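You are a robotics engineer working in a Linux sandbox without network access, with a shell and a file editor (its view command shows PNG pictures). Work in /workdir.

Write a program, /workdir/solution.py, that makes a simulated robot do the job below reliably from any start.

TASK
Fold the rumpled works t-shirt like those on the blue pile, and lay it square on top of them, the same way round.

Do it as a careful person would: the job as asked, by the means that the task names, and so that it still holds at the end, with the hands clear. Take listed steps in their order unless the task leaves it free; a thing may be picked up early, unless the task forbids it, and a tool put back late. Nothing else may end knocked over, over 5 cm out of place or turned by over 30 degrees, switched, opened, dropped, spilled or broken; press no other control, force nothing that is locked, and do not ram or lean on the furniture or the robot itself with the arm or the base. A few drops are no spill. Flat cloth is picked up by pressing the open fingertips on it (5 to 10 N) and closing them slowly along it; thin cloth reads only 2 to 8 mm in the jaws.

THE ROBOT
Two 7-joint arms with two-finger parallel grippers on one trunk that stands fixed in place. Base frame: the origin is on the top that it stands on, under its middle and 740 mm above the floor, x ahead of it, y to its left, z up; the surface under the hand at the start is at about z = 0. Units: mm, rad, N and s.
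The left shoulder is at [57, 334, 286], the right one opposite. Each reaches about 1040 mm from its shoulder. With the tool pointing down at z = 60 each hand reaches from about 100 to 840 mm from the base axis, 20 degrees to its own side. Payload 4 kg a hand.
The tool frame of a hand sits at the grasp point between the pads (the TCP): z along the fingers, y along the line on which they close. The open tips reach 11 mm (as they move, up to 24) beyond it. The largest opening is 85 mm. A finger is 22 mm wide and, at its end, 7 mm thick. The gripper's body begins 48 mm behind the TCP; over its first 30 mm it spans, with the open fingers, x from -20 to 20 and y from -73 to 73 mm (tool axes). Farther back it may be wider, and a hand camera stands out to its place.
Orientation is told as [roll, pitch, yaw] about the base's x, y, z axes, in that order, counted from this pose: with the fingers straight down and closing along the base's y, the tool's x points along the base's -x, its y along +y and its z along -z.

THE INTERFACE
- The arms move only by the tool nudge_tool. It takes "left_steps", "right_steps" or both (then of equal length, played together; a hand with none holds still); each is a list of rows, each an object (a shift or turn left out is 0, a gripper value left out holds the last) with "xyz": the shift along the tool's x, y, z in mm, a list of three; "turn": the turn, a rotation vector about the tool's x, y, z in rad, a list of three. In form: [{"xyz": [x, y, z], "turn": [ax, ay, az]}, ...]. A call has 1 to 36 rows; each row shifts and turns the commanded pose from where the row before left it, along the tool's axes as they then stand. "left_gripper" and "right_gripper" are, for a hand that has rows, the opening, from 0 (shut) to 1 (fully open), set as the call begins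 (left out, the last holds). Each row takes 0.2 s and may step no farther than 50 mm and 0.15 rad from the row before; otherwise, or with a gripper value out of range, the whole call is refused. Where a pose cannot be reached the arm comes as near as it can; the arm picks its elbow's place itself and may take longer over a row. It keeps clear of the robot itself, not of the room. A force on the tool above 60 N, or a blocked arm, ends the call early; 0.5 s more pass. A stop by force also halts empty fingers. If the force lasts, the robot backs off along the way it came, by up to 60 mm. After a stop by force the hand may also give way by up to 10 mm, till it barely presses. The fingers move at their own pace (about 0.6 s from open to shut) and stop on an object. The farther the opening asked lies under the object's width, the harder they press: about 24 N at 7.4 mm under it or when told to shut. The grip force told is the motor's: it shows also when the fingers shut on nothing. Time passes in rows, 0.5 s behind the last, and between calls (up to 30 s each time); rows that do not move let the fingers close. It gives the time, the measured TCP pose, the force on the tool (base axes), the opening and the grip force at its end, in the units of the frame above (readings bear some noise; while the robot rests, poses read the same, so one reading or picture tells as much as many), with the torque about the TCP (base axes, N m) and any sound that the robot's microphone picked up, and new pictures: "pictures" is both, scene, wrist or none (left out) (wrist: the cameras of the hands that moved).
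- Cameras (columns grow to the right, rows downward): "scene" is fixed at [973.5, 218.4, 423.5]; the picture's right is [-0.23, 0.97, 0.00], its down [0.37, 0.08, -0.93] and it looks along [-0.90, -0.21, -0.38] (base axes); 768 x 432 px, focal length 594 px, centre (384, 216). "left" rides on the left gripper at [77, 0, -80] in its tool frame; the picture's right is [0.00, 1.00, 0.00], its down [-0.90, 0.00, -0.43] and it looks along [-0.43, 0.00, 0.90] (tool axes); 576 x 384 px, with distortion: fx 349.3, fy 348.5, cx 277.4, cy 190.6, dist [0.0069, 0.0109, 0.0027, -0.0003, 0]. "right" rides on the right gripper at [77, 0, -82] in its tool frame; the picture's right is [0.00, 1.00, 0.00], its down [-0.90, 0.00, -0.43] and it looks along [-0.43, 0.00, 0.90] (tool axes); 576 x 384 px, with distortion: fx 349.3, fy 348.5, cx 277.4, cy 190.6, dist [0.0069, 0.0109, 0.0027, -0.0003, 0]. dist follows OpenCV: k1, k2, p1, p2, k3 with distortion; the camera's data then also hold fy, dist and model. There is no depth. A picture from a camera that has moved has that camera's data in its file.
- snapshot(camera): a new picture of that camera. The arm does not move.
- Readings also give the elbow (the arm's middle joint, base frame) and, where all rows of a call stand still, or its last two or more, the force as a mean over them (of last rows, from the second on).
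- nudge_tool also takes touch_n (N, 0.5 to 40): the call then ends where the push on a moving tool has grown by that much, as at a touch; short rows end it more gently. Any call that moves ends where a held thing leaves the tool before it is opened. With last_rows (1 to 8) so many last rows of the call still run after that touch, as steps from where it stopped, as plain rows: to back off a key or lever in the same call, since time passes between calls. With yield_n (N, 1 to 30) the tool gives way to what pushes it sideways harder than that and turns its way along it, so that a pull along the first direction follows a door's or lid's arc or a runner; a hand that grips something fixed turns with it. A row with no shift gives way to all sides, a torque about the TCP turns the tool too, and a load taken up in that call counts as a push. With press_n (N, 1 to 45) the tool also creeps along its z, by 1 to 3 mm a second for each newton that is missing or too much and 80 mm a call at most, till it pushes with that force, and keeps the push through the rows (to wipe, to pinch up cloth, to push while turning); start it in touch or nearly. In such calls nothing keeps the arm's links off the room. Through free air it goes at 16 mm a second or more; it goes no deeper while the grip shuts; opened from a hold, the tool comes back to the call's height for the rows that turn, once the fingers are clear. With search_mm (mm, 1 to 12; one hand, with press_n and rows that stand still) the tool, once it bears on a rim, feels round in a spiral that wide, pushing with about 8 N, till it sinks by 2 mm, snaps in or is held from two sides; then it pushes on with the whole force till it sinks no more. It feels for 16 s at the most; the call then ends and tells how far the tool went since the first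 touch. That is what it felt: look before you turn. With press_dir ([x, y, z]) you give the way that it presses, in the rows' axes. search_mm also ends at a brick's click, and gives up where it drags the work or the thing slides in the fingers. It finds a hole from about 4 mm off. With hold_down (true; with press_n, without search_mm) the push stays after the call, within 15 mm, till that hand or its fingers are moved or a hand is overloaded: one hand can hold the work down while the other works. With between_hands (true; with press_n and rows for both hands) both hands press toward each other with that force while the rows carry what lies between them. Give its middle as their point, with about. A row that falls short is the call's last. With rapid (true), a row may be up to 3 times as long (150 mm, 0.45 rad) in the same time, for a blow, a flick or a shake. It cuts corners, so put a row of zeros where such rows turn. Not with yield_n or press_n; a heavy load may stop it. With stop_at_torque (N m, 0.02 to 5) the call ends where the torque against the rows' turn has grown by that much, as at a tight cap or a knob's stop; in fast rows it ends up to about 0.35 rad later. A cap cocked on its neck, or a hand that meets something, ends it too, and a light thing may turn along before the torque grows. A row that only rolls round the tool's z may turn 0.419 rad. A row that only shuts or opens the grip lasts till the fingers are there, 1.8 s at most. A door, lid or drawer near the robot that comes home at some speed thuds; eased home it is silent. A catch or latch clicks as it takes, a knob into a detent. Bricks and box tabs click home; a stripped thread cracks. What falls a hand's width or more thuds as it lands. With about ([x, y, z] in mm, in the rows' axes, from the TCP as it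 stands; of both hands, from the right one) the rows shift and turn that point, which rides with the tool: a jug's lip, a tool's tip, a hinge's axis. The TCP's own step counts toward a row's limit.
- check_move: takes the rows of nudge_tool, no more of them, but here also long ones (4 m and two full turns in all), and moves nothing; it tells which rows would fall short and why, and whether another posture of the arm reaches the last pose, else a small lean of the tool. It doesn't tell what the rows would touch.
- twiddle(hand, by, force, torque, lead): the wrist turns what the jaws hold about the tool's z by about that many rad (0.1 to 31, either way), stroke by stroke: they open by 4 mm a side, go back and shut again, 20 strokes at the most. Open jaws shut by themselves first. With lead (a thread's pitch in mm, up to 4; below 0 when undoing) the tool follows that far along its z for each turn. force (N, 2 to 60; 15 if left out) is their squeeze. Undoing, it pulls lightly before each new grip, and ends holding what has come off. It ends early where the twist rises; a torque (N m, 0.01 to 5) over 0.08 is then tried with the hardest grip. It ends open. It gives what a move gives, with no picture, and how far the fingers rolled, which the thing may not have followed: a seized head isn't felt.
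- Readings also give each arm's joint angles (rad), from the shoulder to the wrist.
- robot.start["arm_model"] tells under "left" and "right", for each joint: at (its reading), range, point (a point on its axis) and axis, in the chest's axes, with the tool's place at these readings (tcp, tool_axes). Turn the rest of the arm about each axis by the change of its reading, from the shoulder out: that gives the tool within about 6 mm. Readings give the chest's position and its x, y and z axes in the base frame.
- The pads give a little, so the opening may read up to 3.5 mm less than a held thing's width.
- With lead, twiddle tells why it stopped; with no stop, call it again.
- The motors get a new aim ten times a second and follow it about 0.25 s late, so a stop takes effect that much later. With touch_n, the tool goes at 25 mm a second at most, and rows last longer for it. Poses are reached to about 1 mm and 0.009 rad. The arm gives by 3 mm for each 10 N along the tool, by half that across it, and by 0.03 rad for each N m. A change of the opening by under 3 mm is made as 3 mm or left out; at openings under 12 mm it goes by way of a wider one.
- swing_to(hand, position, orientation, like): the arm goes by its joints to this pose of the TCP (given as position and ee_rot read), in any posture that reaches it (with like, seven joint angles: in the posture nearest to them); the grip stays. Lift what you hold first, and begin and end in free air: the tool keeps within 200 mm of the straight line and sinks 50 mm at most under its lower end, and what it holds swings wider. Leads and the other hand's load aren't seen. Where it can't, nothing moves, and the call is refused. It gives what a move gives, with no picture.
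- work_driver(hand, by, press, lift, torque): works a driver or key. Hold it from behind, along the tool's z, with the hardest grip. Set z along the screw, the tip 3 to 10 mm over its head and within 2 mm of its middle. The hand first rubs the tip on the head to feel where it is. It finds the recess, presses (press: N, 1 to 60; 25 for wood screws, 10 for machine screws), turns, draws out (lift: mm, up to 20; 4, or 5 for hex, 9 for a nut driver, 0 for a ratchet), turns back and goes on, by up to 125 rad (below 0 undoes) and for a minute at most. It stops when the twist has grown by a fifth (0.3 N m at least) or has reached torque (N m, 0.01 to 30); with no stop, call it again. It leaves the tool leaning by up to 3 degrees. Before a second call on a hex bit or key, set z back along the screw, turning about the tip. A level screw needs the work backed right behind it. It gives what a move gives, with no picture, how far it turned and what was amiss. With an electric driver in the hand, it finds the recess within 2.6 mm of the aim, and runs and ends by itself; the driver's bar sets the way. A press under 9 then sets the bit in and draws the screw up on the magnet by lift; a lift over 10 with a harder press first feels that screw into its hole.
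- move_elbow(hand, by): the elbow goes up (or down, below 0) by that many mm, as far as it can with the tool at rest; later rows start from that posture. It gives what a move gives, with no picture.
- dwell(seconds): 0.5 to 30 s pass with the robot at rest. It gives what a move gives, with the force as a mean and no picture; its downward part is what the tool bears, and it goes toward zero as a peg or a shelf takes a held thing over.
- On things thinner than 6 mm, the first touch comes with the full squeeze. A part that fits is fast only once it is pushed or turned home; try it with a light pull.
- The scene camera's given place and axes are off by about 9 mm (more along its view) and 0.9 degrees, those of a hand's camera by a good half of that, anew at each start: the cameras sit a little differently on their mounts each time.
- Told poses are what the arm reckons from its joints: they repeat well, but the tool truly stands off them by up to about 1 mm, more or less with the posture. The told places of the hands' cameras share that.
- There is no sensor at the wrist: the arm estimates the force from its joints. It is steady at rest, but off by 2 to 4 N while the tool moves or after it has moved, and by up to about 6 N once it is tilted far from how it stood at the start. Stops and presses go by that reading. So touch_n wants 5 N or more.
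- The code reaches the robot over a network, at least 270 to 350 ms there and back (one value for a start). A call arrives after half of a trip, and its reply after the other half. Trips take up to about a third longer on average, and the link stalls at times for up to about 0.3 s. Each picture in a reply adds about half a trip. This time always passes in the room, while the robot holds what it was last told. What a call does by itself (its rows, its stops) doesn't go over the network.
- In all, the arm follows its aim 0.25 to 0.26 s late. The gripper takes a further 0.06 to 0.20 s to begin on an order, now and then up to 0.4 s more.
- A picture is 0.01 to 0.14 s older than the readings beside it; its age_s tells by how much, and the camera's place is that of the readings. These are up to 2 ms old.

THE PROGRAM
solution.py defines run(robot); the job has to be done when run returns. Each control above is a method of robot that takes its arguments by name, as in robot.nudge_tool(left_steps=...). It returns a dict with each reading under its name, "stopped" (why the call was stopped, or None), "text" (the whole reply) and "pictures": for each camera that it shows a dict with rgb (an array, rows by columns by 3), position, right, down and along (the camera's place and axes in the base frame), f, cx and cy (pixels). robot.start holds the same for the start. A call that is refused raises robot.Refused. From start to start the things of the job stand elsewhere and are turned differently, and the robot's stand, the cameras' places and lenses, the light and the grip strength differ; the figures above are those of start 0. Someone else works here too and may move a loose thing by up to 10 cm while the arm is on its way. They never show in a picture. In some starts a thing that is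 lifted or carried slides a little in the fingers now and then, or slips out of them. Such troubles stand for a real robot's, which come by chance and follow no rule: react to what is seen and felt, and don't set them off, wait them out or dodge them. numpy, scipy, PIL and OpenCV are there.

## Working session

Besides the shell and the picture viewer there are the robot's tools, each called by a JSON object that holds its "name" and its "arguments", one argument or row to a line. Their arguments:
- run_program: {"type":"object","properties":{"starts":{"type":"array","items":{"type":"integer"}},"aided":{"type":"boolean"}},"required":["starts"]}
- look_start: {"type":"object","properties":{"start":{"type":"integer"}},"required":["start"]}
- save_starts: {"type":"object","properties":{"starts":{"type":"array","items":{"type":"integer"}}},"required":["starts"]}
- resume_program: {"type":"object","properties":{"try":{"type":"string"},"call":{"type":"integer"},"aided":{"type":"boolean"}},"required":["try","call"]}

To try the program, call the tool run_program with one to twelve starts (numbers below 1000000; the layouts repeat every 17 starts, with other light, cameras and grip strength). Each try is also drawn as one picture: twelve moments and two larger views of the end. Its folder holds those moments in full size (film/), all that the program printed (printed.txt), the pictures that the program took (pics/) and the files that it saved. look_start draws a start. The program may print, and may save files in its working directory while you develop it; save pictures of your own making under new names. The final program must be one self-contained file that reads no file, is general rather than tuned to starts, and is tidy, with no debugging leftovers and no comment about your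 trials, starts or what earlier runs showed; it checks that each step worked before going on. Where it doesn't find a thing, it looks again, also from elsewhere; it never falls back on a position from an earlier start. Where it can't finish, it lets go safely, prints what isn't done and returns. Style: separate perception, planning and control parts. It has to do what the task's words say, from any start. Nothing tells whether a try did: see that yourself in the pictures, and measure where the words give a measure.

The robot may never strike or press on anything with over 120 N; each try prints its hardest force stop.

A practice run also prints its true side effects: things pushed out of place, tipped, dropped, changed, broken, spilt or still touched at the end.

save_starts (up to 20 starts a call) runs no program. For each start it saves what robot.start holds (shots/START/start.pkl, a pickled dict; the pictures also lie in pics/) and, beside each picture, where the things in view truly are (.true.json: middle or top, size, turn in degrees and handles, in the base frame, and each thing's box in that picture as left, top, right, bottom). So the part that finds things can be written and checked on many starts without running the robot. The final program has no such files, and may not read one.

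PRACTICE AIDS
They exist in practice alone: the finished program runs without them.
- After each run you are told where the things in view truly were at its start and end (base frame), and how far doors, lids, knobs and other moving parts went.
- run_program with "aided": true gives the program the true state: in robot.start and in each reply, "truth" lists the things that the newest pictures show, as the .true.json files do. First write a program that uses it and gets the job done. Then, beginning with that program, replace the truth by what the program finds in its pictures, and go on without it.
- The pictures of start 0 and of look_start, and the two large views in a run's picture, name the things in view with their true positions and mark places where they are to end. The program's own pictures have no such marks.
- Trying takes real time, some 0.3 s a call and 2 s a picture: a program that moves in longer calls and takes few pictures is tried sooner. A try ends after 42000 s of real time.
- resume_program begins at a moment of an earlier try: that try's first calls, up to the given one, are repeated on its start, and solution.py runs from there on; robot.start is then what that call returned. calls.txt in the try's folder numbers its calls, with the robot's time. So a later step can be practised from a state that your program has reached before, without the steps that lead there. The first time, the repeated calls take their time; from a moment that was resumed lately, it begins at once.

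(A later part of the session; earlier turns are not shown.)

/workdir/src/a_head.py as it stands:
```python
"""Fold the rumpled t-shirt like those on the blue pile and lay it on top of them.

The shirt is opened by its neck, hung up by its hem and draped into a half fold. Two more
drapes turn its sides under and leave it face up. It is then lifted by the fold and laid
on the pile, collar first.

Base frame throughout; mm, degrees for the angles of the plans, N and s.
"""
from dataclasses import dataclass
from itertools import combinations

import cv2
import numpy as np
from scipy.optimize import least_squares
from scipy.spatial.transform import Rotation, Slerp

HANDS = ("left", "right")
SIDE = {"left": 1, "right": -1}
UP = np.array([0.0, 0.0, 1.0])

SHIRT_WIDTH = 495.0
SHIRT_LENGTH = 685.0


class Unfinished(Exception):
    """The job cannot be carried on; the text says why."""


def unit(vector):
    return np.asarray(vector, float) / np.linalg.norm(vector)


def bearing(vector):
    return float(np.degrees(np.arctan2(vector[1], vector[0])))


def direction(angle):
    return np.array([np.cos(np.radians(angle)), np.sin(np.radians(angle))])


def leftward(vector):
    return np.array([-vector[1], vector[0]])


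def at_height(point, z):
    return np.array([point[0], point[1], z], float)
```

```bash
cd /workdir && cat src/c_find.py t_find.py t_cal.py
```

```text
class Outline:
    """The border of a patch of blue cloth on the map."""

    def __init__(self, mask, seen, rgb):
        border = max(cv2.findContours(mask, cv2.RETR_EXTERNAL, cv2.CHAIN_APPROX_NONE)[0], key=len)
        self.points = map_points(border)
        self.mask = cv2.fillPoly(np.zeros_like(mask), [border], 1) > 0
        self.area = self.mask.sum() * CELL ** 2
        self.middle = MAP[self.mask].mean(0)
        self.fullness = self.area / np.prod(cv2.minAreaRect(self.points.astype(np.float32))[1])
        self.whole = bool(seen[cv2.dilate(mask, np.ones((5, 5), np.uint8)) > 0].all())
        inner = cv2.erode(self.mask.astype(np.uint8), np.ones((9, 9), np.uint8)) > 0
        red = rgb[..., 0].astype(float)
        self.print_cells = MAP[inner & (blueness(rgb) < BLUE) & (red > 1.7 * np.median(red[self.mask]))]

    def edge(self, axis, sign, at, band=8.0):
        """How far the cloth reaches along x (axis 0) or y (axis 1), where the other coordinate is `at`."""
        near = self.points[np.abs(self.points[:, 1 - axis] - at) <= band, axis]
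        if not len(near):
            raise Unfinished("the shirt does not lie as it should")
        return sign * np.max(sign * near)

    def collar(self):
        """The middle between the two points of the neck, which are nearest to the robot."""
        tips = self.points[self.points[:, 0] < self.points[:, 0].min() + 20]
        middle = (tips[:, 1].min() + tips[:, 1].max()) / 2
        halves = tips[tips[:, 1] <= middle], tips[tips[:, 1] >= middle]
        return np.array([np.mean([half[:, 0].min() for half in halves]), middle])

    def logo(self):
        """The middle of the white print, if it shows."""
        return self.print_cells.mean(0) if len(self.print_cells) > 200 else None


def find_outlines(view, z, without=None):
    """All patches of blue cloth large enough for a shirt, the largest first."""
    rgb, seen = view.overhead(z)
    blue = (blueness(cv2.GaussianBlur(rgb, (0, 0), 0.6)) > BLUE) & seen
    if without is not None:
        blue &= ~without
    blue = cv2.morphologyEx(blue.astype(np.uint8), cv2.MORPH_OPEN, np.ones((2, 2), np.uint8), anchor=(0, 0))
    count, labels, stats, _ = cv2.connectedComponentsWithStats(blue)
    large = [i for i in range(1, count) if stats[i, cv2.CC_STAT_AREA] * CELL ** 2 > 30000]
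    return sorted((Outline((labels == i).astype(np.uint8), seen, rgb) for i in large), key=lambda o: -o.area)


def fit_line(points):
    """A point on the line through the points, its direction, and their scatter about it."""
    middle = points.mean(0)
    _, spread, axes = np.linalg.svd(points - middle, full_matrices=False)
    return middle, axes[0], spread[1] / np.sqrt(len(points))


@dataclass
class Pile:
    middle: np.ndarray
    along: np.ndarray       # from the collar to the fold
    length: float
    width: float
    top: float
    logo: np.ndarray

    def place(self, along, across):
        return self.middle + self.along * along + leftward(self.along) * across

    def footprint(self, margin):
        offset = MAP - self.middle
        return ((np.abs(offset @ self.along) < self.length / 2 + margin)
                & (np.abs(offset @ leftward(self.along)) < self.width / 2 + margin))


def surface_height(main, others, region):
    """The height at which the pictures agree best within a region of the map."""
    heights = np.arange(6.0, 130.0, 3.0)
    agreement = []
    for z in heights:
        first = detail(main.overhead(z)[0])
        total = 0.0
        for view in others:
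            rgb, seen = view.overhead(z)
            total += np.sum((first * detail(rgb))[region & seen])
        agreement.append(total)
    return float(heights[np.argmax(agreement)])


def measure_pile(view, others, near):
    """The pile of folded shirts, from a picture taken above it."""
    def outline_at(z):
        return min(find_outlines(view, z), key=lambda o: np.linalg.norm(o.middle - near), default=None)

    outline = outline_at(30.0)
    if outline is None or outline.fullness < 0.85 or not outline.whole:
        return None
    top = surface_height(view, others, cv2.erode(outline.mask.astype(np.uint8), np.ones((31, 31), np.uint8)) > 0)
    outline = outline_at(top)
    turn = (cv2.minAreaRect(outline.points.astype(np.float32))[2] + 45) % 90 - 45
    along = direction(turn)
    a, b = (outline.points - outline.middle) @ along, (outline.points - outline.middle) @ leftward(along)
    sides = [fit_line(outline.points[(np.abs(a) < 0.6 * a.max()) & (sign * b > 0)]) for sign in (1, -1)]
    along = unit(sum(np.sign(line @ along) * line for _, line, _ in sides))
    left, right = (point @ leftward(along) for point, _, _ in sides)
    far = np.median(outline.points[(a > 0) & (np.abs(b) < 0.6 * b.max())] @ along)
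    collar = np.min(outline.points @ along)
    middle = along * (far + collar) / 2 + leftward(along) * (left + right) / 2
    return Pile(middle, along, far - collar, left - right, top, outline.logo())


@dataclass
class Hem:
    corners: dict           # hand -> the corner on its side
    inward: dict            # hand -> from the hem's edge into the cloth at that corner
    across: np.ndarray      # from the right corner to the left one
    width: float


def square_corners(outline):
    """Corners of an outline where two straight edges meet about squarely: (place, its two edges, fault)."""
    points, reach = outline.points, 22
    found = []
    for i in range(len(points)):
        ends = points[i - reach] - points[i], points[(i + reach) % len(points)] - points[i]
        if abs(unit(ends[0]) @ unit(ends[1])) > 0.5:
            continue
        lines = [fit_line(points[(i + sign * np.arange(4, reach + 1)) % len(points)]) for sign in (-1, 1)]
        edges = [line * np.sign(line @ end) for (_, line, _), end in zip(lines, ends)]
        if abs(edges[0] @ edges[1]) > 0.55:
            continue
        place = lines[0][0] + edges[0] * np.linalg.solve(np.array(edges).T, lines[1][0] - lines[0][0])[0]
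        inside = np.round((place + 12 * (edges[0] + edges[1]) - MAP[0, 0]) / CELL).astype(int)
        if np.linalg.norm(place - points[i]) < 8 and outline.mask[tuple(np.clip(inside, 0, np.array(MAP.shape[:2]) - 1))]:
            found.append((place, edges, lines[0][2] + lines[1][2] + 4 * abs(edges[0] @ edges[1])))
    corners = []
    for corner in sorted(found, key=lambda c: c[2]):
        if all(np.linalg.norm(corner[0] - other[0]) > 25 for other in corners):
            corners.append(corner)
    return corners


def find_hem(outline):
    """The hem: two square corners a shirt's width apart whose edges point at each other."""
    best, least = None, 12.0
    for pair in combinations(square_corners(outline), 2):
        left, right = sorted(pair, key=lambda corner: -corner[0][1])
        width = np.linalg.norm(left[0] - right[0])
        across = (left[0] - right[0]) / width
        away = -leftward(across)
        fault, inward = abs(width - SHIRT_WIDTH) / 10 + left[2] + right[2], {}
        for hand, (_, edges, _) in (("left", left), ("right", right)):
            rim, seam = sorted(edges, key=lambda edge: SIDE[hand] * edge @ across)
            fault += 6 * np.linalg.norm(SIDE[hand] * rim + across) + 3 * np.linalg.norm(seam - away)
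            inward[hand] = leftward(SIDE[hand] * rim)
        if fault < least:
            best, least = Hem({"left": left[0], "right": right[0]}, inward, across, width), fault
    return best


def find_neck(outline, hem):
    """The middle of the tip of the bunch that lies out over the hem, or None if the hem is free."""
    cells = MAP[outline.mask]
    beyond = (cells - hem.corners["left"]) @ leftward(hem.across)
    return cells[beyond > beyond.max() - 80].mean(0) if beyond.max() > 45 else None


def still_there(view, outline, point):
    """Whether a close picture shows the cloth round a point where the outline has it."""
    rgb, seen = view.overhead(10.0)
    blue = blueness(rgb) > BLUE
    lit = rgb.mean(2) > 0.6 * np.median(rgb.mean(2)[seen])
    depth = [cv2.distanceTransform(m.astype(np.uint8), cv2.DIST_L2, 3) * CELL for m in (outline.mask, ~outline.mask)]
    close = seen & (np.linalg.norm(MAP - point, axis=2) < 70)
    wrong = (blue & (depth[1] > 14)) | (~blue & lit & (depth[0] > 14))
    return np.sum(wrong & close) < 0.06 * max(close.sum(), 1)

import glob,sys,time,json,re,pickle
import numpy as np, cv2
from view import load
exec(open('src/a_head.py').read()+open('src/b_camera.py').read()+open('src/c_find.py').read())
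np.set_printoptions(suppress=True,precision=1)
M=pickle.load(open('tmp/mounts.pkl','rb'))
for k in [0,1,3,4,5,7,8,9,12,13,15,16]:
    T=json.load(open(f'shots/{k}/pics/000_scene.true.json'))['things']; tr=np.array(T[0]['own_corners'])[:2,:2]
    import lib; PX,PY=lib.EDGE[k]-208.5,lib.PILEY[k]
    V={h:[View(load(f),M[k,h]) for f in sorted(glob.glob(f'runs/010_start{k}/pics/*_{h}.png'))] for h in HANDS}
    os_=find_outlines(V['left'][4],30.); near=max(os_,key=lambda o:o.fullness)
    t=time.time(); p=measure_pile(V['left'][5],V['left'][1:5],near.middle); t=time.time()-t
    print(k,[(round(o.fullness,2),o.whole) for o in os_],'pile',p.middle-[PX,PY],'%.1f deg %.0f x %.0f top %.0f'%(bearing(p.along),p.length,p.width,p.top),p.logo-[PX,PY],'%.1fs'%t)
    o=find_outlines(V['right'][4],3.,p.footprint(12))[0]; t=time.time(); hem=find_hem(o); t=time.time()-t
    if hem is None: print('   no hem',o.whole); continue
    u=hem.across; v=-leftward(u); g=np.array(T[0]['neck'][:2])+12*v-18*u
    n=find_neck(find_outlines(V['right'][4],20.,p.footprint(12))[0],hem)
    print('    hem',o.whole,hem.corners['left']-tr[0],hem.corners['right']-tr[1],'%.0f'%hem.width,[round(bearing(hem.inward[h])-bearing(v)) for h in HANDS],'neck u,v %.0f %.0f'%((n-g)@u,(n-g)@v),'%.2fs'%t)
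import glob,sys,time,json,re
import numpy as np, cv2
from view import load
exec(open('src/a_head.py').read()+open('src/b_camera.py').read())
import pickle
M={}
for k in [0,1,3,4,5,7,8,9,12,13,15,16]:
    tr=json.load(open(f'shots/{k}/pics/000_scene.true.json'))['things'][0]['own_corners'][:2]
    for h in HANDS:
        P=[load(f) for f in sorted(glob.glob(f'runs/010_start{k}/pics/*_{h}.png'))]
        t=time.time(); m=calibrate(P[:5]); t=time.time()-t; M[k,h]=m
        out=[]
        for mm in (m*0,m):
            rgb,seen=View(P[4],mm).overhead(2.)
            b=((blueness(rgb)>BLUE)&seen).astype(np.uint8); cs,_=cv2.findContours(b,cv2.RETR_LIST,cv2.CHAIN_APPROX_NONE); c=map_points(np.vstack([c for c in cs if len(c)>200]))
            L_,R_=np.array(tr)[:,:2]; u=unit(L_-R_); v=-leftward(u); e=[]
            for q,s in ((L_,1),(R_,-1)):
                a=(c-q)@u*s; d=(c-q)@v
                A=(a>-45)&(a<-15)&(abs(d)<14); B=(d>15)&(d<45)&(abs(a)<14)
                e+=[np.median(d[A]) if A.any() else np.nan, s*np.median(a[B]) if B.any() else np.nan]
            out.append(np.round(e,1).tolist())
        bl=blueness(P[4]['rgb']); 
        print(k,h[0],np.round(np.degrees(m[:3]),2),np.round(m[3:],1),'raw',out[0],'cal',out[1],'%.1fs'%t,'table %.2f cloth %.2f floor %.2f'%(np.median(bl[bl<0.1]),np.median(bl[bl>0.2]),np.percentile(blueness(cv2.blur(P[4]['rgb'],(3,3)))[:8],99)))
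pickle.dump(M,open('tmp/mounts.pkl','wb'))
```

```bash
cd /workdir && cat lib.py exp9.py
```

```text
import numpy as np, cv2, pickle, time
from scipy.spatial.transform import Rotation as Rot, Slerp
np.set_printoptions(suppress=True,linewidth=200)
AIR=0
R0=np.diag([-1.,1,-1])
HANDS=('left','right')
Z=np.array([0,0,1.]); X=np.array([1.,0,0]); Y=np.array([0,1.,0])
def ori(roll=0,pitch=0,yaw=0):
    return Rot.from_euler('xyz',[roll,pitch,yaw]).as_matrix()@R0
def O(roll=0,pitch=0,yaw=0): return ori(*np.radians([roll,pitch,yaw]))
def L(lean,yaw,heading=0):
    ax=np.array([np.sin(np.radians(heading)),-np.cos(np.radians(heading)),0])
    return Rot.from_rotvec(ax*np.radians(lean)).as_matrix()@O(0,0,yaw)
def truth(b):
    t=b.last.get('truth')
    if isinstance(t,dict): t=t.get('things',t)
    return t
def tshirt(b):
    for u in truth(b) or []:
        if u['name']=='works t-shirt': return u
CENTRES={0:(460,43),1:(313,13),2:(434,-26),3:(476,-84),4:(325,-102),5:(457,116),6:(427,-88),7:(316,-66),8:(492,-51),9:(366,43),10:(426,56),11:(353,-70),12:(347,38),13:(370,29),14:(399,-7),15:(359,-67),16:(415,-66)}
EDGE={k:685 for k in (0,2,3,5,6,8,10)}; EDGE.update({k:585 for k in (1,4,7,9,11,15)}); EDGE.update({k:635 for k in (12,13,14,16)})
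PILEY={0:524,1:474,2:424,3:374,4:374,5:524,6:374,7:374,8:424,9:524,10:524,11:374,12:474,13:474,14:474,15:374,16:424}
def which(b):
    c=tshirt(b)['centre']
    return min(CENTRES,key=lambda k:np.hypot(CENTRES[k][0]-c[0],CENTRES[k][1]-c[1]))
def brief(b,tag=''):
    l=b.last
    print('%d %s t=%.1f %s'%(b.n,tag,l['t'],time.strftime('%H:%M:%S')),l['stopped'] or '',*['| %s %s F%d w%.1f g%.0f'%(h[0],np.round(l[h+'_position']).astype(int).tolist(),l[h+'_wrist_force'][2],l[h+'_grip_width'],l[h+'_finger_force']) for h in HANDS])
    print('      q',*[np.round(l[h+'_joint angles'],2).tolist() for h in HANDS])
    for k in l:
        if not (k.startswith('left_') or k.startswith('right_') or 'joints allow' in k or k in ('t','text','stopped','truth','pictures','chest position','chest axes','arm_model')): print('    !!',k,l[k])
def cloth(b):
    s=tshirt(b)
    if s: print('      cloth',np.array(s['own_corners']).astype(int).tolist(),'neck',s['neck'],'open',s['lies_open'],'top',s['top_z'])
    return s
def timed(cur,ways,step=45,turn=0.14,acc=15):
    """ways: hand -> list of (p,R). Returns hand -> rows of poses, easing in and out"""
    hands=list(ways); K=len(ways[hands[0]]); nodes={h:[cur[h]] for h in hands}; T=[0]
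    for i in range(K):
        d=1e-6
        for h in hands:
            p,R=nodes[h][-1]; q,Q=ways[h][i]
            q=p if q is None else np.array(q,float); Q=R if Q is None else Q
            nodes[h].append((q,Q))
            d=max(d,np.linalg.norm(q-p)/step,Rot.from_matrix(R.T@Q).magnitude()/turn)
        T.append(T[-1]+d)
    a=acc/step; n=1
    while True:
        k=np.arange(1,n+1); v=np.minimum(1,np.minimum(k*a,(n+1-k)*a))
        if v.sum()>=T[-1]-1e-9: break
        n+=1
    s=np.minimum(np.cumsum(v)/v.sum()*T[-1],T[-1]); out={}
    for h in hands:
        P=np.array([p for p,R in nodes[h]]); Rs=Slerp(T,Rot.from_matrix([R for p,R in nodes[h]]))(s).as_matrix()
        out[h]=[(np.array([np.interp(t,T,P[:,j]) for j in range(3)]),R) for t,R in zip(s,Rs)]
    return out
class Bot:
    def __init__(s,robot):
        s.r=robot; s.last=robot.start; s.n=0; s.cmd={h:s.pose(h) for h in HANDS}
    def pose(s,h):
        return np.array(s.last[h+'_position'],float), ori(*s.last[h+'_ee_rot'])
    def rows(s,h,poses):
        p,R=s.cmd[h]; out=[]
        for q,Q in poses:
            out.append({'xyz':[float(v) for v in R.T@(q-p)],'turn':[float(v) for v in Rot.from_matrix(R.T@Q).as_rotvec()]})
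            p,R=q,Q
        return out
    def play(s,paths,tag='',**kw):
        n=len(next(iter(paths.values())))
        if AIR: paths={h:[(np.r_[p[:2],max(p[2],AIR)],R) for p,R in paths[h]] for h in paths}; kw.pop('pictures',None) if tag!='survey' and tag!='look' else 0
        pics=kw.pop('pictures',None)
        for a in range(0,n,36):
            args={h+'_steps':s.rows(h,paths[h][a:a+36]) for h in paths}
            if pics and a+36>=n: args['pictures']=pics
            s.last=s.r.nudge_tool(**args,**kw); s.n+=1
            bad=s.last['stopped'] or any('out of reach' in k for k in s.last)
            for h in paths:
                s.cmd[h]=s.pose(h) if bad or 'press_n' in kw else paths[h][a:a+36][-1]
            if bad: break
        brief(s,tag)
        return s.last
    def go(s,left=None,right=None,step=45,turn=0.14,acc=15,tag='',hold=0,**kw):
        ways={h:(w if isinstance(w,list) else [w]) for h,w in (('left',left),('right',right)) if w is not None}
        paths=timed(s.cmd,ways,step,turn,acc)
        for h in paths: paths[h]+=[paths[h][-1]]*hold
        return s.play(paths,tag=tag,**kw)
    def still(s,hands,n=2,tag='',**kw):
        return s.play({h:[s.cmd[h]]*n for h in hands},tag=tag,**kw)
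    def snap(s,cam):
        r=s.r.snapshot(camera=cam); s.n+=1
        return r['pictures'][cam]
SH={'left':np.array([60,330,286.]),'right':np.array([60,-330,286.])}
def wrist_ok(h,p,zt,far=712,near=285,j6=1.88):
    w=p-309*zt-SH[h]; d=np.linalg.norm(w)
    if not near<=d<=far: return False
    r=p[:2]-SH[h][:2]; e=np.r_[r/np.linalg.norm(r),0]
    a=np.arctan2(w[2],w@e); fore=a-np.arccos(np.clip((d*d+314.4**2-420.8**2)/(2*d*314.4),-1,1))
    f=e*np.cos(fore)+Z*np.sin(fore)
    return np.arccos(np.clip(f@zt,-1,1))<=j6
def free(h,p,yaw,pref=0):
    p=np.array(p,float); r=p-SH[h]; hd=np.degrees(np.arctan2(r[1],r[0]))
    for lean in sorted(range(-40,91,1),key=lambda v:abs(v-pref)):
        R=L(lean,yaw,hd)
        if wrist_ok(h,p,R[:,2]): return p,R
    print('no lean for',h,p); return p,L(80,yaw,hd)
def ext(w): return float(np.interp(w,[0,16,30,43,50,60,70,85],[24,23.8,23,21.5,20.3,18.3,15.8,11]))
def table_pose(h,g,yaw,zc,pref=0):
    """tool over g closing along heading yaw+90, tilted about the closing line only if it must"""
    for lean in sorted(range(-40,41,2),key=lambda v:abs(v-pref)):
        R=L(lean,yaw,yaw); th=np.radians(lean); d=np.array([np.cos(np.radians(yaw)),np.sin(np.radians(yaw)),0])
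        p=np.r_[g[:2],0]-d*(24*np.sin(th)-6*np.sign(th))+Z*(zc-24*(1-np.cos(th))+11*abs(np.sin(th)))
        if wrist_ok(h,p,R[:,2],near=268): return p,R
    print('no table pose',h,g); return np.r_[g[:2],zc],O(0,0,yaw)
def project(p,Xs):
    d=np.asarray(Xs,float)-p['position']; z=d@p['along']; z=np.where(z>1,z,np.nan); x=d@p['right']/z; y=d@p['down']/z
    if 'dist' in p:
        k1,k2,p1,p2,k3=p['dist']; r=x*x+y*y; g=1+r*(k1+r*(k2+r*k3))
        x,y=x*g+2*p1*x*y+p2*(r+2*x*x), y*g+p1*(r+2*y*y)+2*p2*x*y
    return np.stack([p['cx']+p['f']*x,p['cy']+p.get('fy',p['f'])*y],-1)
GX=np.arange(50,800,2.); GY=np.arange(-650,750,2.)
def bluemask(p,z,off=(0,0)):
    A,B=np.meshgrid(GX+off[0],GY+off[1],indexing='ij'); uv=np.nan_to_num(project(p,np.stack([A,B,np.full_like(A,z)],-1)),nan=-99).astype(np.float32)
    im=cv2.remap(p['rgb'],uv[...,0],uv[...,1],cv2.INTER_LINEAR).astype(np.float32)
    m=((im[...,2]-im[...,0])/(im[...,2]+im[...,0]+20)>0.12).astype(np.uint8)
    return cv2.morphologyEx(m,cv2.MORPH_OPEN,np.ones((3,3),np.uint8))
def blob(m,seed):
    n,lab,st,ce=cv2.connectedComponentsWithStats(m)
    best=min((i for i in range(1,n) if st[i,4]>5000),key=lambda i:np.hypot(GX[0]+2*ce[i,1]-seed[0],GY[0]+2*ce[i,0]-seed[1]))
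    cs,_=cv2.findContours((lab==best).astype(np.uint8),cv2.RETR_EXTERNAL,cv2.CHAIN_APPROX_NONE)
    c=max(cs,key=len)[:,0]; return np.c_[GX[c[:,1]],GY[c[:,0]]]
def edge(c,axis,at,sign,w=10):
    s=c[np.abs(c[:,1-axis]-at)<=w]
    return sign*np.max(sign*s[:,axis])
import sys; sys.path.insert(0,'/workdir')
from lib import *
FAST=dict(step=49,turn=0.149,acc=49)
SG={'left':1,'right':-1}
def frame(b):
    c=np.array(tshirt(b)['own_corners'],float); c[:,2]=0
    u=c[0]-c[1]; u/=np.linalg.norm(u); v=np.array([u[1],-u[0],0]); a=np.degrees(np.arctan2(v[1],v[0]))
    return c,u,v,a
def route(pts,yaw,n=4):
    """pts: hand -> list of points; straight legs, lean chosen along the way"""
    out={}
    for h,P in pts.items():
        P=np.array(P,float); Q=[P[0]]+[P[i]+(P[i+1]-P[i])*k/n for i in range(len(P)-1) for k in range(1,n+1)]
        out[h]=[free(h,q,yaw[h]) for q in Q]
    return out
def pinch(b,G,yaw,op,plies,tag,pref={}):
    """G: hand -> xy"""
    th=(plies-2)*0.9
    P={h:table_pose(h,G[h],yaw[h],ext(op[h])+0.7+th,pref.get(h,0)) for h in G}
    b.go(**{h:[(free(h,P[h][0]+Z*230,yaw[h]) if h not in pref else (P[h][0]+Z*230,P[h][1])) if b.cmd[h][0][2]>300 else (P[h][0]+Z*110,P[h][1]),(P[h][0]+Z*110,P[h][1])] for h in G},**FAST,**{h+'_gripper':op[h]/85 for h in G},pictures='wrist',tag=tag+' over')
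    b.go(**{h:P[h] for h in G},acc=16,tag=tag+' down')
    b.play({h:[(P[h][0]+Z*(22.3-ext(op[h]))*i/3,P[h][1]) for i in range(4)] for h in G},**{h+'_gripper':0 for h in G},tag=tag+' grip')
    return {h:b.cmd[h][0].copy() for h in G}
def letgo(b,away,op=0.35,top=90):
    P=dict(b.cmd)
    b.play({h:[P[h]]*2+[(P[h][0]+np.array(away)*f+Z*z,P[h][1]) for f,z in ((0.5,4),(1,15),(1.2,45),(1.2,top))] for h in HANDS},left_gripper=op,right_gripper=op,tag='release')
def run(robot):
    import contextlib,traceback
    with open('log.txt','w',buffering=1) as f, contextlib.redirect_stdout(f):
        try: job(robot)
        except Exception: traceback.print_exc(file=f)
    print(open('log.txt').read()[-300:])
def job(robot):
    b=Bot(robot); k=which(b); E=EDGE[k]; brief(b,'start %d'%k)
    var={0:(75,0,'fold'),2:(130,0,'fold'),3:(170,0,'fold'),5:(75,1,'collar'),6:(130,0,'collar'),8:(170,0,'collar'),10:(130,1,'fold'),14:(75,0,'collar'),16:(75,1,'fold'),9:(100,0,'collar'),11:(130,1,'collar'),15:(100,0,'fold')}[k]
    nearoff,quick,carry=var; print(var)
    PX,PY=E-208.5,PILEY[k]; yc=-95; x0=min(E-350,260)
    c,u,v,a=frame(b); nk=np.array(tshirt(b)['neck']); nk[2]=0
    LOOK=([x0+20,-60,580],L(25,-180)); PARK=([380,400,420],L(10,180))
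    for h in HANDS:
        b.last=robot.swing_to(hand=h,position=[400,SG[h]*330,400],orientation=[0,0,np.pi],like=[0,0.1,0,1.3,0,1.7,0]); b.cmd[h]=b.pose(h); brief(b,'swing'); print(b.last[h+'_joint angles'])
    b.go(left=([420,330,400],O(0,0,180)),right=([420,-100,400],O(0,0,-180)),**FAST,hold=1,pictures='wrist',tag='survey')
    b.go(left=([280,400,580],L(25,180)),right=LOOK,**FAST,hold=1,pictures='wrist',tag='survey')
    con=blob(bluemask(b.last['pictures']['right'],2),(c[0]+c[1])[:2]/2+[80,0]); errs=[]
    for q,d in ((c[0],u-v),(c[1],-u-v)):
        s=con[np.linalg.norm(con-q[:2],axis=1)<30]
        if len(s): errs.append(s[np.argmax(s@d[:2])]-q[:2])
    off=np.mean(errs,axis=0) if errs else np.zeros(2); print('offset',errs)
    def look(z,seed):
        b.go(left=[(b.cmd['left'][0]+[0,120,100],None),([380,330,330],O(0,0,180)),PARK],right=[(b.cmd['right'][0]+[0,-30,60],None),([450,-150,380],O(0,0,180)),LOOK],**FAST,hold=1,left_gripper=1,right_gripper=1,pictures='both',tag='look'); cloth(b)
        return blob(bluemask(b.last['pictures']['right'],z,off),seed)
    # neck
    g=nk+v*12-u*18
    b.go(right=[(g+Z*300,O(0,0,a-180)),(g+Z*110,None)],left=[([400,420,400],O(0,0,135)),([430,480,350],O(0,0,90+a))],**FAST,right_gripper=1,left_gripper=0.6,pictures='wrist',tag='over neck')
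    b.go(right=(g+Z*30,None),acc=30,tag='down')
    b.still(['right'],2,right_gripper=0,tag='grip')
    b.go(right=[(g+Z*130+v*60,None),free('right',g+Z*165+v*180,a-180),free('right',g+Z*120+v*290,a-180)],acc=25,tag='carry')
    p=b.cmd['right'][0]
    b.go(right=[(p+Z*10,None),free('right',p+Z*130-u*80,a-150),(c[1]+Z*250,O(0,0,a-90))],left=[(None,None),(None,None),free('left',c[0]+Z*250,90+a)],right_gripper=0.6,acc=14,pictures='both',tag='drop'); cloth(b)
    c,u,v,a=frame(b)
    P=pinch(b,{'left':c[0]-u*20+v*14,'right':c[1]+u*20+v*14},{'left':90+a,'right':a-90},{'left':50,'right':50},2,'hem')
    yaw={'left':90,'right':-90}
    def both(pts): return {h:[[x,yc+SG[h]*226,z] for x,z in pts] for h in HANDS}
    w=both([(380,400),(380,730),(x0-10,725)])
    b.go(**route({h:[P[h]+Z*100]+w[h] for h in HANDS},yaw),tag='lift',hold=3); cloth(b)
    b.go(**route(both([(x0-10,725),(x0+90,620),(x0+372,345),(x0+350,290),(x0+200,170),(x0+78,42)]),yaw),tag='half',pictures='both'); cloth(b)
    letgo(b,[-15,0,0])
    con=look(8,(x0+180,yc))
    xf=edge(con,0,yc+150,1); xn=con[np.abs(con[:,1]-yc)<130][:,0].min(); ye=edge(con,1,xf-20,1); yr=edge(con,1,xf-20,-1); ym=(ye+yr)/2
    print('H: neck',xn,'fold',xf,'sides',ye,yr,'left profile',[(x,edge(con,1,xn+x,1,2)) for x in range(70,350,20)])
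    # first side
    xs=xn+nearoff; out=edge(con,1,xs,1); opn=float(np.clip(out+12-(ye-38),50,85))
    yaw={'left':180,'right':-180}
    P=pinch(b,{'left':np.array([xs,ye-38+opn/2]),'right':np.array([min(xf-28,E-18),ye-13])},yaw,{'left':opn,'right':50},4,'side',{'left':-np.degrees(np.arcsin((nearoff-75)/309))})
    yend=P['right'][1]-128
    def flip(h):
        p=P[h]; f=lambda s,z,l:(np.array([p[0],p[1]+(yend-p[1])*s,z]),L(l,180,90) if h=='right' else None)
        return [f(0.08,62,0),f(0.35,92,8),f(0.7,85,22),f(1,52,35)]
    if quick: b.go(left=flip('left'),right=flip('right'),step=75,turn=0.3,acc=75,rapid=True,tag='flip',pictures='both')
    else: b.go(left=flip('left'),right=flip('right'),step=35,tag='flip',pictures='both')
    letgo(b,[0,-25,0])
    con=look(15,(x0+180,yc))
    xf=edge(con,0,ym+60,1); y1=edge(con,1,xf-35,1); y2=edge(con,1,xn+70,1); yr=edge(con,1,xf-20,-1)
    print('flap: fold',xf,'left far/near',y1,y2,'right',yr,'profile',[(x,edge(con,1,xn+x,1,2)) for x in range(50,350,20)])
    P=pinch(b,{'left':np.array([xn+68,y2-16]),'right':np.array([min(xf-32,E-18),y1-16])},yaw,{'left':56,'right':56},8,'roll')
    yh=min(PY-143-55-286,-60)
    dx=min(0,E-8-xf)
    def side(pts): return {'left':[([P['left'][0]+dx*(z>120 or y<0),y,z],L(l,180,-90)) for y,z,l,r in pts],'right':[([P['right'][0]+dx*(z>120 or y<0),y,z],L(r,180,65)) for y,z,l,r in pts]}
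    b.go(**side([(y1-25,110,0,5),(y1-130,300,12,25),(yh+60,530,30,45)]),tag='lift',hold=2,pictures='both'); cloth(b)
    b.go(**side([(yh+190,400,15,45),(yh+300,295,0,45),(yh+270,245,0,40),(yh+130,160,0,35),(yh+25,58,0,35)]),tag='drape',pictures='both'); cloth(b)
    letgo(b,[0,-15,0])
    con=look(20,(x0+180,yh+143))
    xf=edge(con,0,yh+143,1,80); xn=con[:,0].min(); yl=edge(con,1,xf-50,1); yr=edge(con,1,xf-50,-1); yl2=edge(con,1,xn+80,1); yr2=edge(con,1,xn+80,-1)
    print('packet: x',xn,xf,'far',yl,yr,'near',yl2,yr2)
    yaw={'left':90,'right':-90}
    if carry=='fold':
        ym=(yl+yr)/2; half=(yl-yr)/2-38
        G={h:np.array([edge(con,0,ym+SG[h]*half,1)-18,ym+SG[h]*half]) for h in HANDS}
        yaw={'left':270,'right':-270}
        b.go(left=([430,250,380],O(0,0,250)),right=([430,-150,380],O(0,0,-250)),**FAST)
        P=pinch(b,G,yaw,{'left':60,'right':60},8,'carry')
        def pile(pts): return {h:[[x,PY+SG[h]*half,z] for x,z in pts] for h in HANDS}
        w=pile([(PX-200,450)])
        b.go(**route({h:[P[h]+Z*70,P[h]+[-130,0,260],P[h]+[-200,60,420]]+w[h] for h in HANDS},yaw),tag='lift',hold=2,pictures='both'); cloth(b)
        b.go(**route(pile([(PX-200,450),(PX-120,360),(PX+60,190),(PX+160,95)]),yaw),tag='lay',pictures='both'); cloth(b)
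        letgo(b,[15,0,0],top=60)
    else:
        ym=(yl2+yr2)/2; half=(yl2-yr2)/2-30
        G={h:np.array([edge(con,0,ym+SG[h]*half,-1,4)+26,ym+SG[h]*half]) for h in HANDS}
        yaw={'left':270,'right':-270}
        b.go(left=([380,250,380],O(0,0,250)),right=([380,-150,380],O(0,0,-250)),**FAST)
        P=pinch(b,G,yaw,{'left':72,'right':72},6,'carry')
        def pile(pts): return {h:[[x,PY+SG[h]*half,z] for x,z in pts] for h in HANDS}
        w=pile([(PX+190,430)])
        b.go(**route({h:[P[h]+Z*70,P[h]+[130,0,260],P[h]+[200,60,410]]+w[h] for h in HANDS},yaw),tag='lift',hold=2,pictures='both'); cloth(b)
        b.go(**route(pile([(PX+190,430),(PX+120,345),(PX-40,190),(PX-115,90)]),yaw),tag='lay',pictures='both'); cloth(b)
        letgo(b,[-20,0,0])
    b.go(left=[(b.cmd['left'][0]+[0,0,70],None),([400,PY+80,400],O(0,0,200)),([PX-170,PY,580],L(25,180))],right=[(b.cmd['right'][0]+[0,-80,120],None),([400,0,400],O(0,0,-220)),([400,-100,420],O(0,0,-180))],**FAST,hold=1,left_gripper=1,right_gripper=1,pictures='both',tag='end'); cloth(b)
    print(tshirt(b))
```

View /workdir/start0/pics/000_scene.png

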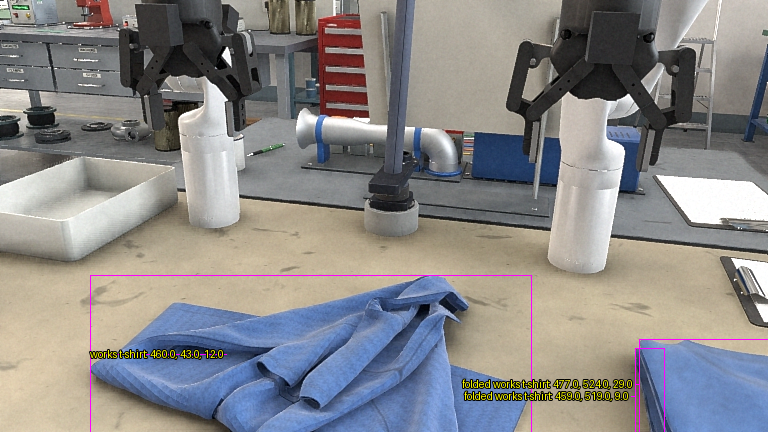

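```bash
cd /workdir && cat view.py mont.py nth.sh solution.py && ls runs/010_start1 runs/010_start1/pics && python3 mont.py 4 480 $(./nth.sh 010 left 5 0 1 3 4 5 7 8 9 12 13 15 16)
```

```text
import numpy as np, cv2, json, sys, glob, os
def load(f):
    p=json.load(open(f.replace('.png','.json'))); p={k:(np.array(v) if isinstance(v,list) else v) for k,v in p.items()}
    p['rgb']=cv2.imread(f)[:,:,::-1].copy(); return p
def project(p,X):
    d=np.asarray(X,float)-p['position']; z=d@p['along']; z=np.where(z>1,z,np.nan); x=d@p['right']/z; y=d@p['down']/z
    if 'dist' in p:
        k1,k2,p1,p2,k3=p['dist']; r=x*x+y*y; g=1+r*(k1+r*(k2+r*k3))
        x,y=x*g+2*p1*x*y+p2*(r+2*x*x), y*g+p1*(r+2*y*y)+2*p2*x*y
    return np.stack([p['cx']+p['f']*x,p['cy']+p.get('fy',p['f'])*y],-1)
def ortho(p,box=(-100,800,-850,850),res=2.,z=0):
    xs=np.arange(box[1],box[0],-res); ys=np.arange(box[3],box[2],-res)
    X,Y=np.meshgrid(xs,ys,indexing='ij'); uv=np.nan_to_num(project(p,np.stack([X,Y,np.full_like(X,z)],-1)),nan=-99).astype(np.float32)
    return cv2.remap(p['rgb'],uv[...,0],uv[...,1],cv2.INTER_CUBIC)
def grid(im,box,res,st=100):
    im=im.copy(); o=im.copy()
    for x in range(int(np.ceil(box[0]/st))*st,int(box[1]),st):
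        r=int(round((box[1]-x)/res)); cv2.line(o,(0,r),(im.shape[1],r),(255,255,0),1); cv2.putText(im,str(x),(2,r-2),0,0.4,(255,0,0),1)
    for y in range(int(np.ceil(box[2]/st))*st,int(box[3]),st):
        c=int(round((box[3]-y)/res)); cv2.line(o,(c,0),(c,im.shape[0]),(255,255,0),1); cv2.putText(im,str(y),(c+2,12),0,0.4,(255,0,0),1)
    return cv2.addWeighted(im,0.75,o,0.25,0)
if __name__=='__main__':
    # view.py x0,x1,y0,y1 res z cols files
    box=[float(v) for v in sys.argv[1].split(',')]; res=float(sys.argv[2]); z=float(sys.argv[3]); cols=int(sys.argv[4])
    ims=[]
    for f in sys.argv[5:]:
        im=grid(ortho(load(f),box,res,z),box,res); cv2.putText(im,'/'.join(f.split('/')[-3::2]),(40,im.shape[0]-6),0,0.45,(255,0,0),1); ims.append(im)
    while len(ims)%cols: ims.append(ims[0]*0)
    cv2.imwrite('/workdir/tmp/m.png',np.vstack([np.hstack(ims[i:i+cols]) for i in range(0,len(ims),cols)])[:,:,::-1])
import sys,glob,os
from PIL import Image, ImageDraw
def mont(files,out,cols=3,w=576):
    ims=[Image.open(f).convert('RGB') for f in files]
    ims=[i.resize((w,int(i.height*w/i.width))) for i in ims]
    h=max(i.height for i in ims); rows=(len(ims)+cols-1)//cols
    W=Image.new('RGB',(w*cols,h*rows))
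    for k,(i,f) in enumerate(zip(ims,files)):
        ImageDraw.Draw(i).text((3,3),os.path.basename(f),fill=(255,255,0))
        W.paste(i,(k%cols*w,k//cols*h))
    W.save(out)
if __name__=='__main__':
    mont(sys.argv[3:],'/workdir/tmp/m.png',int(sys.argv[1]),int(sys.argv[2]))
#!/bin/bash
# nth.sh run cam index starts...
r=$1; c=$2; n=$3; shift 3
for k in "$@"; do ls runs/${r}_start$k/pics/*_$c.png | sed -n ${n}p; done
import sys; sys.path.insert(0,'/workdir')
from lib import *
FAST=dict(step=49,turn=0.149,acc=49)
def cam(p,yaw,lean=25.5):
    R=L(lean,yaw,yaw-180); return np.array(p,float)-R@[77,0,-81],R
def run(robot):
    import contextlib
    with open('log.txt','w',buffering=1) as f, contextlib.redirect_stdout(f):
        b=Bot(robot)
        for h,y in (('left',330),('right',-330)):
            b.last=robot.swing_to(hand=h,position=[400,y,400],orientation=[0,0,np.pi],like=[0,0.1,0,1.4,0,1.6,0]); b.cmd[h]=b.pose(h)
        for (x,dy,z),yaw,lean in (((400,0,470),270,25.5),((540,0,470),180,0),((400,0,470),90,25.5),((340,0,685),180,25.5)):
            b.go(left=cam((x,360+dy,z),yaw,lean),right=cam((x,-80+dy,z),yaw,lean),**FAST,hold=1,pictures='wrist',left_gripper=1,right_gripper=1)
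        k=which(b)
        b.go(left=cam((EDGE[k]-208.5,PILEY[k],560),180),**FAST,hold=1,pictures='wrist')
    print([l for l in open('log.txt') if '!!' in l])
runs/010_start1:
calls.txt
film
film.png
log.txt
pics
printed.txt
solution.py

runs/010_start1/pics:
000_left.json
000_left.png
000_right.json
000_right.png
000_scene.json
000_scene.png
005_left.json
005_left.png
005_right.json
005_right.png
006_left.json
006_left.png
006_right.json
006_right.png
008_left.json
008_left.png
008_right.json
008_right.png
009_left.json
009_left.png
009_right.json
009_right.png
011_left.json
011_left.png
```

View /workdir/tmp/m.png

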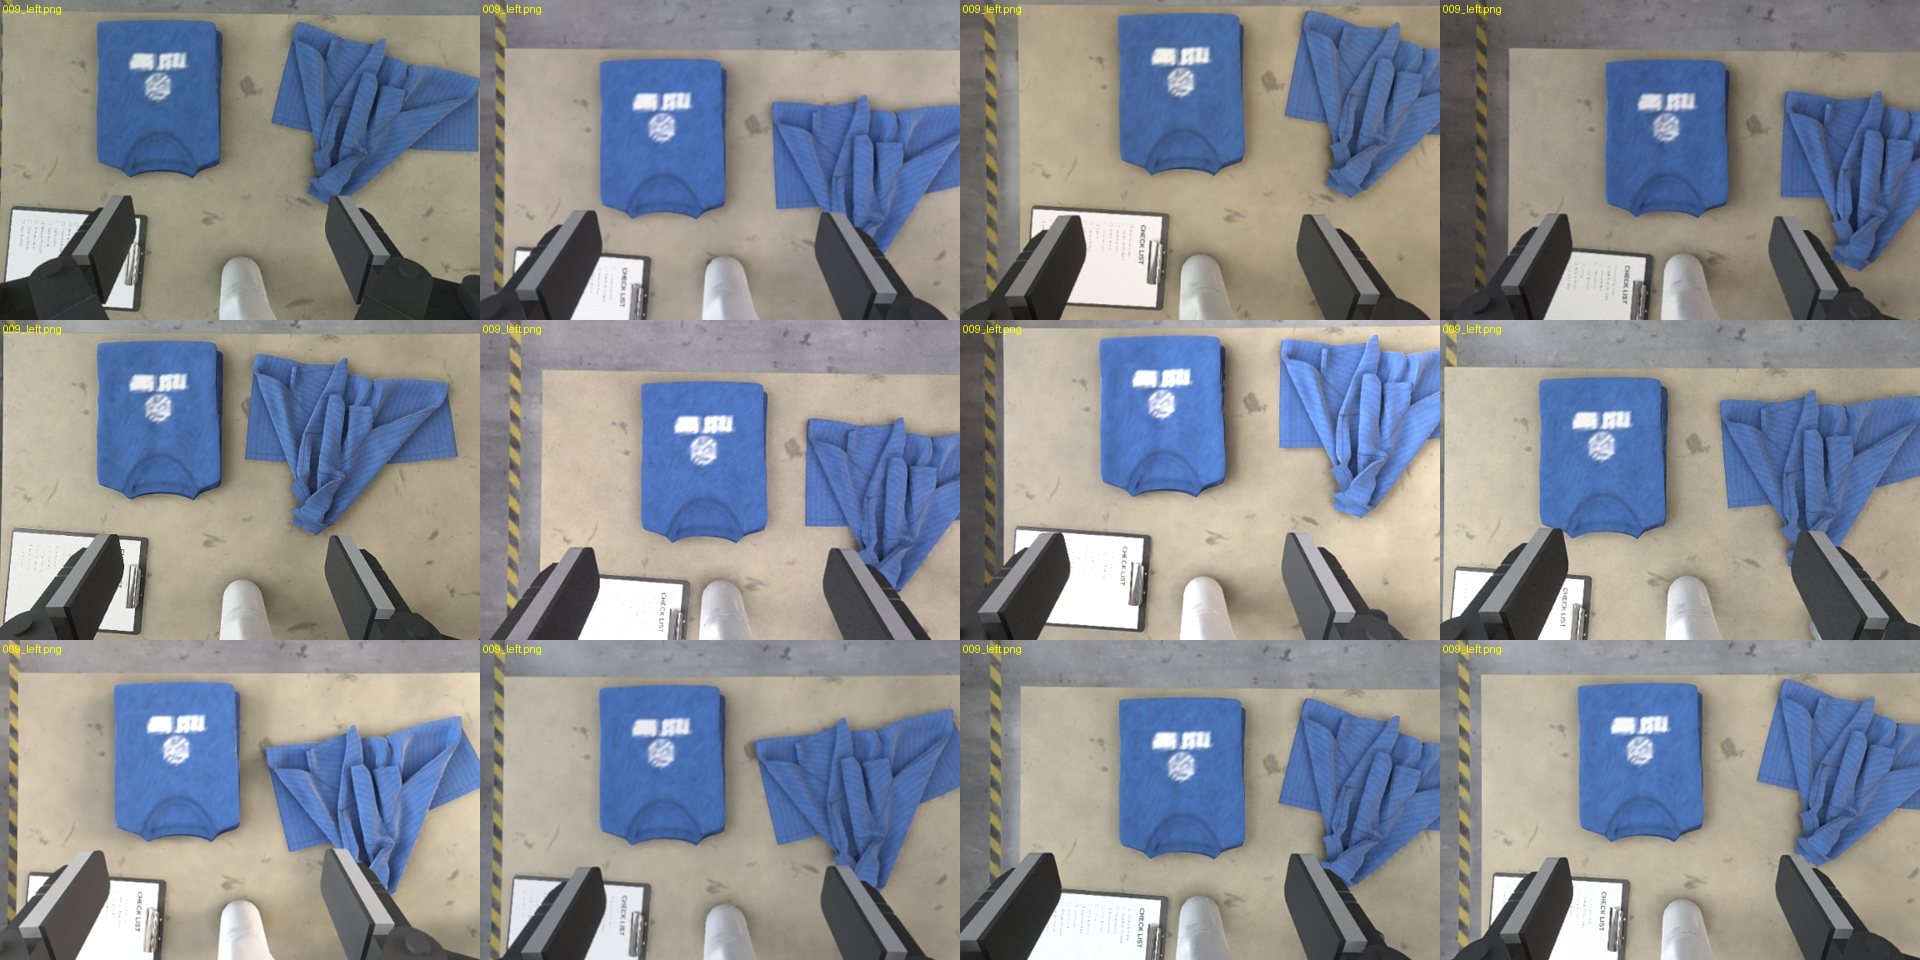

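```bash
cd /workdir && python3 mont.py 4 480 $(./nth.sh 010 left 6 0 1 3 4 5 7 8 9) && cp tmp/m.png tmp/a.png && python3 view.py "150,720,-420,250" 1.4 8 4 $(./nth.sh 009 right 8 0 5 6 8 9 10 11 14)
```

```text
(no output)
```

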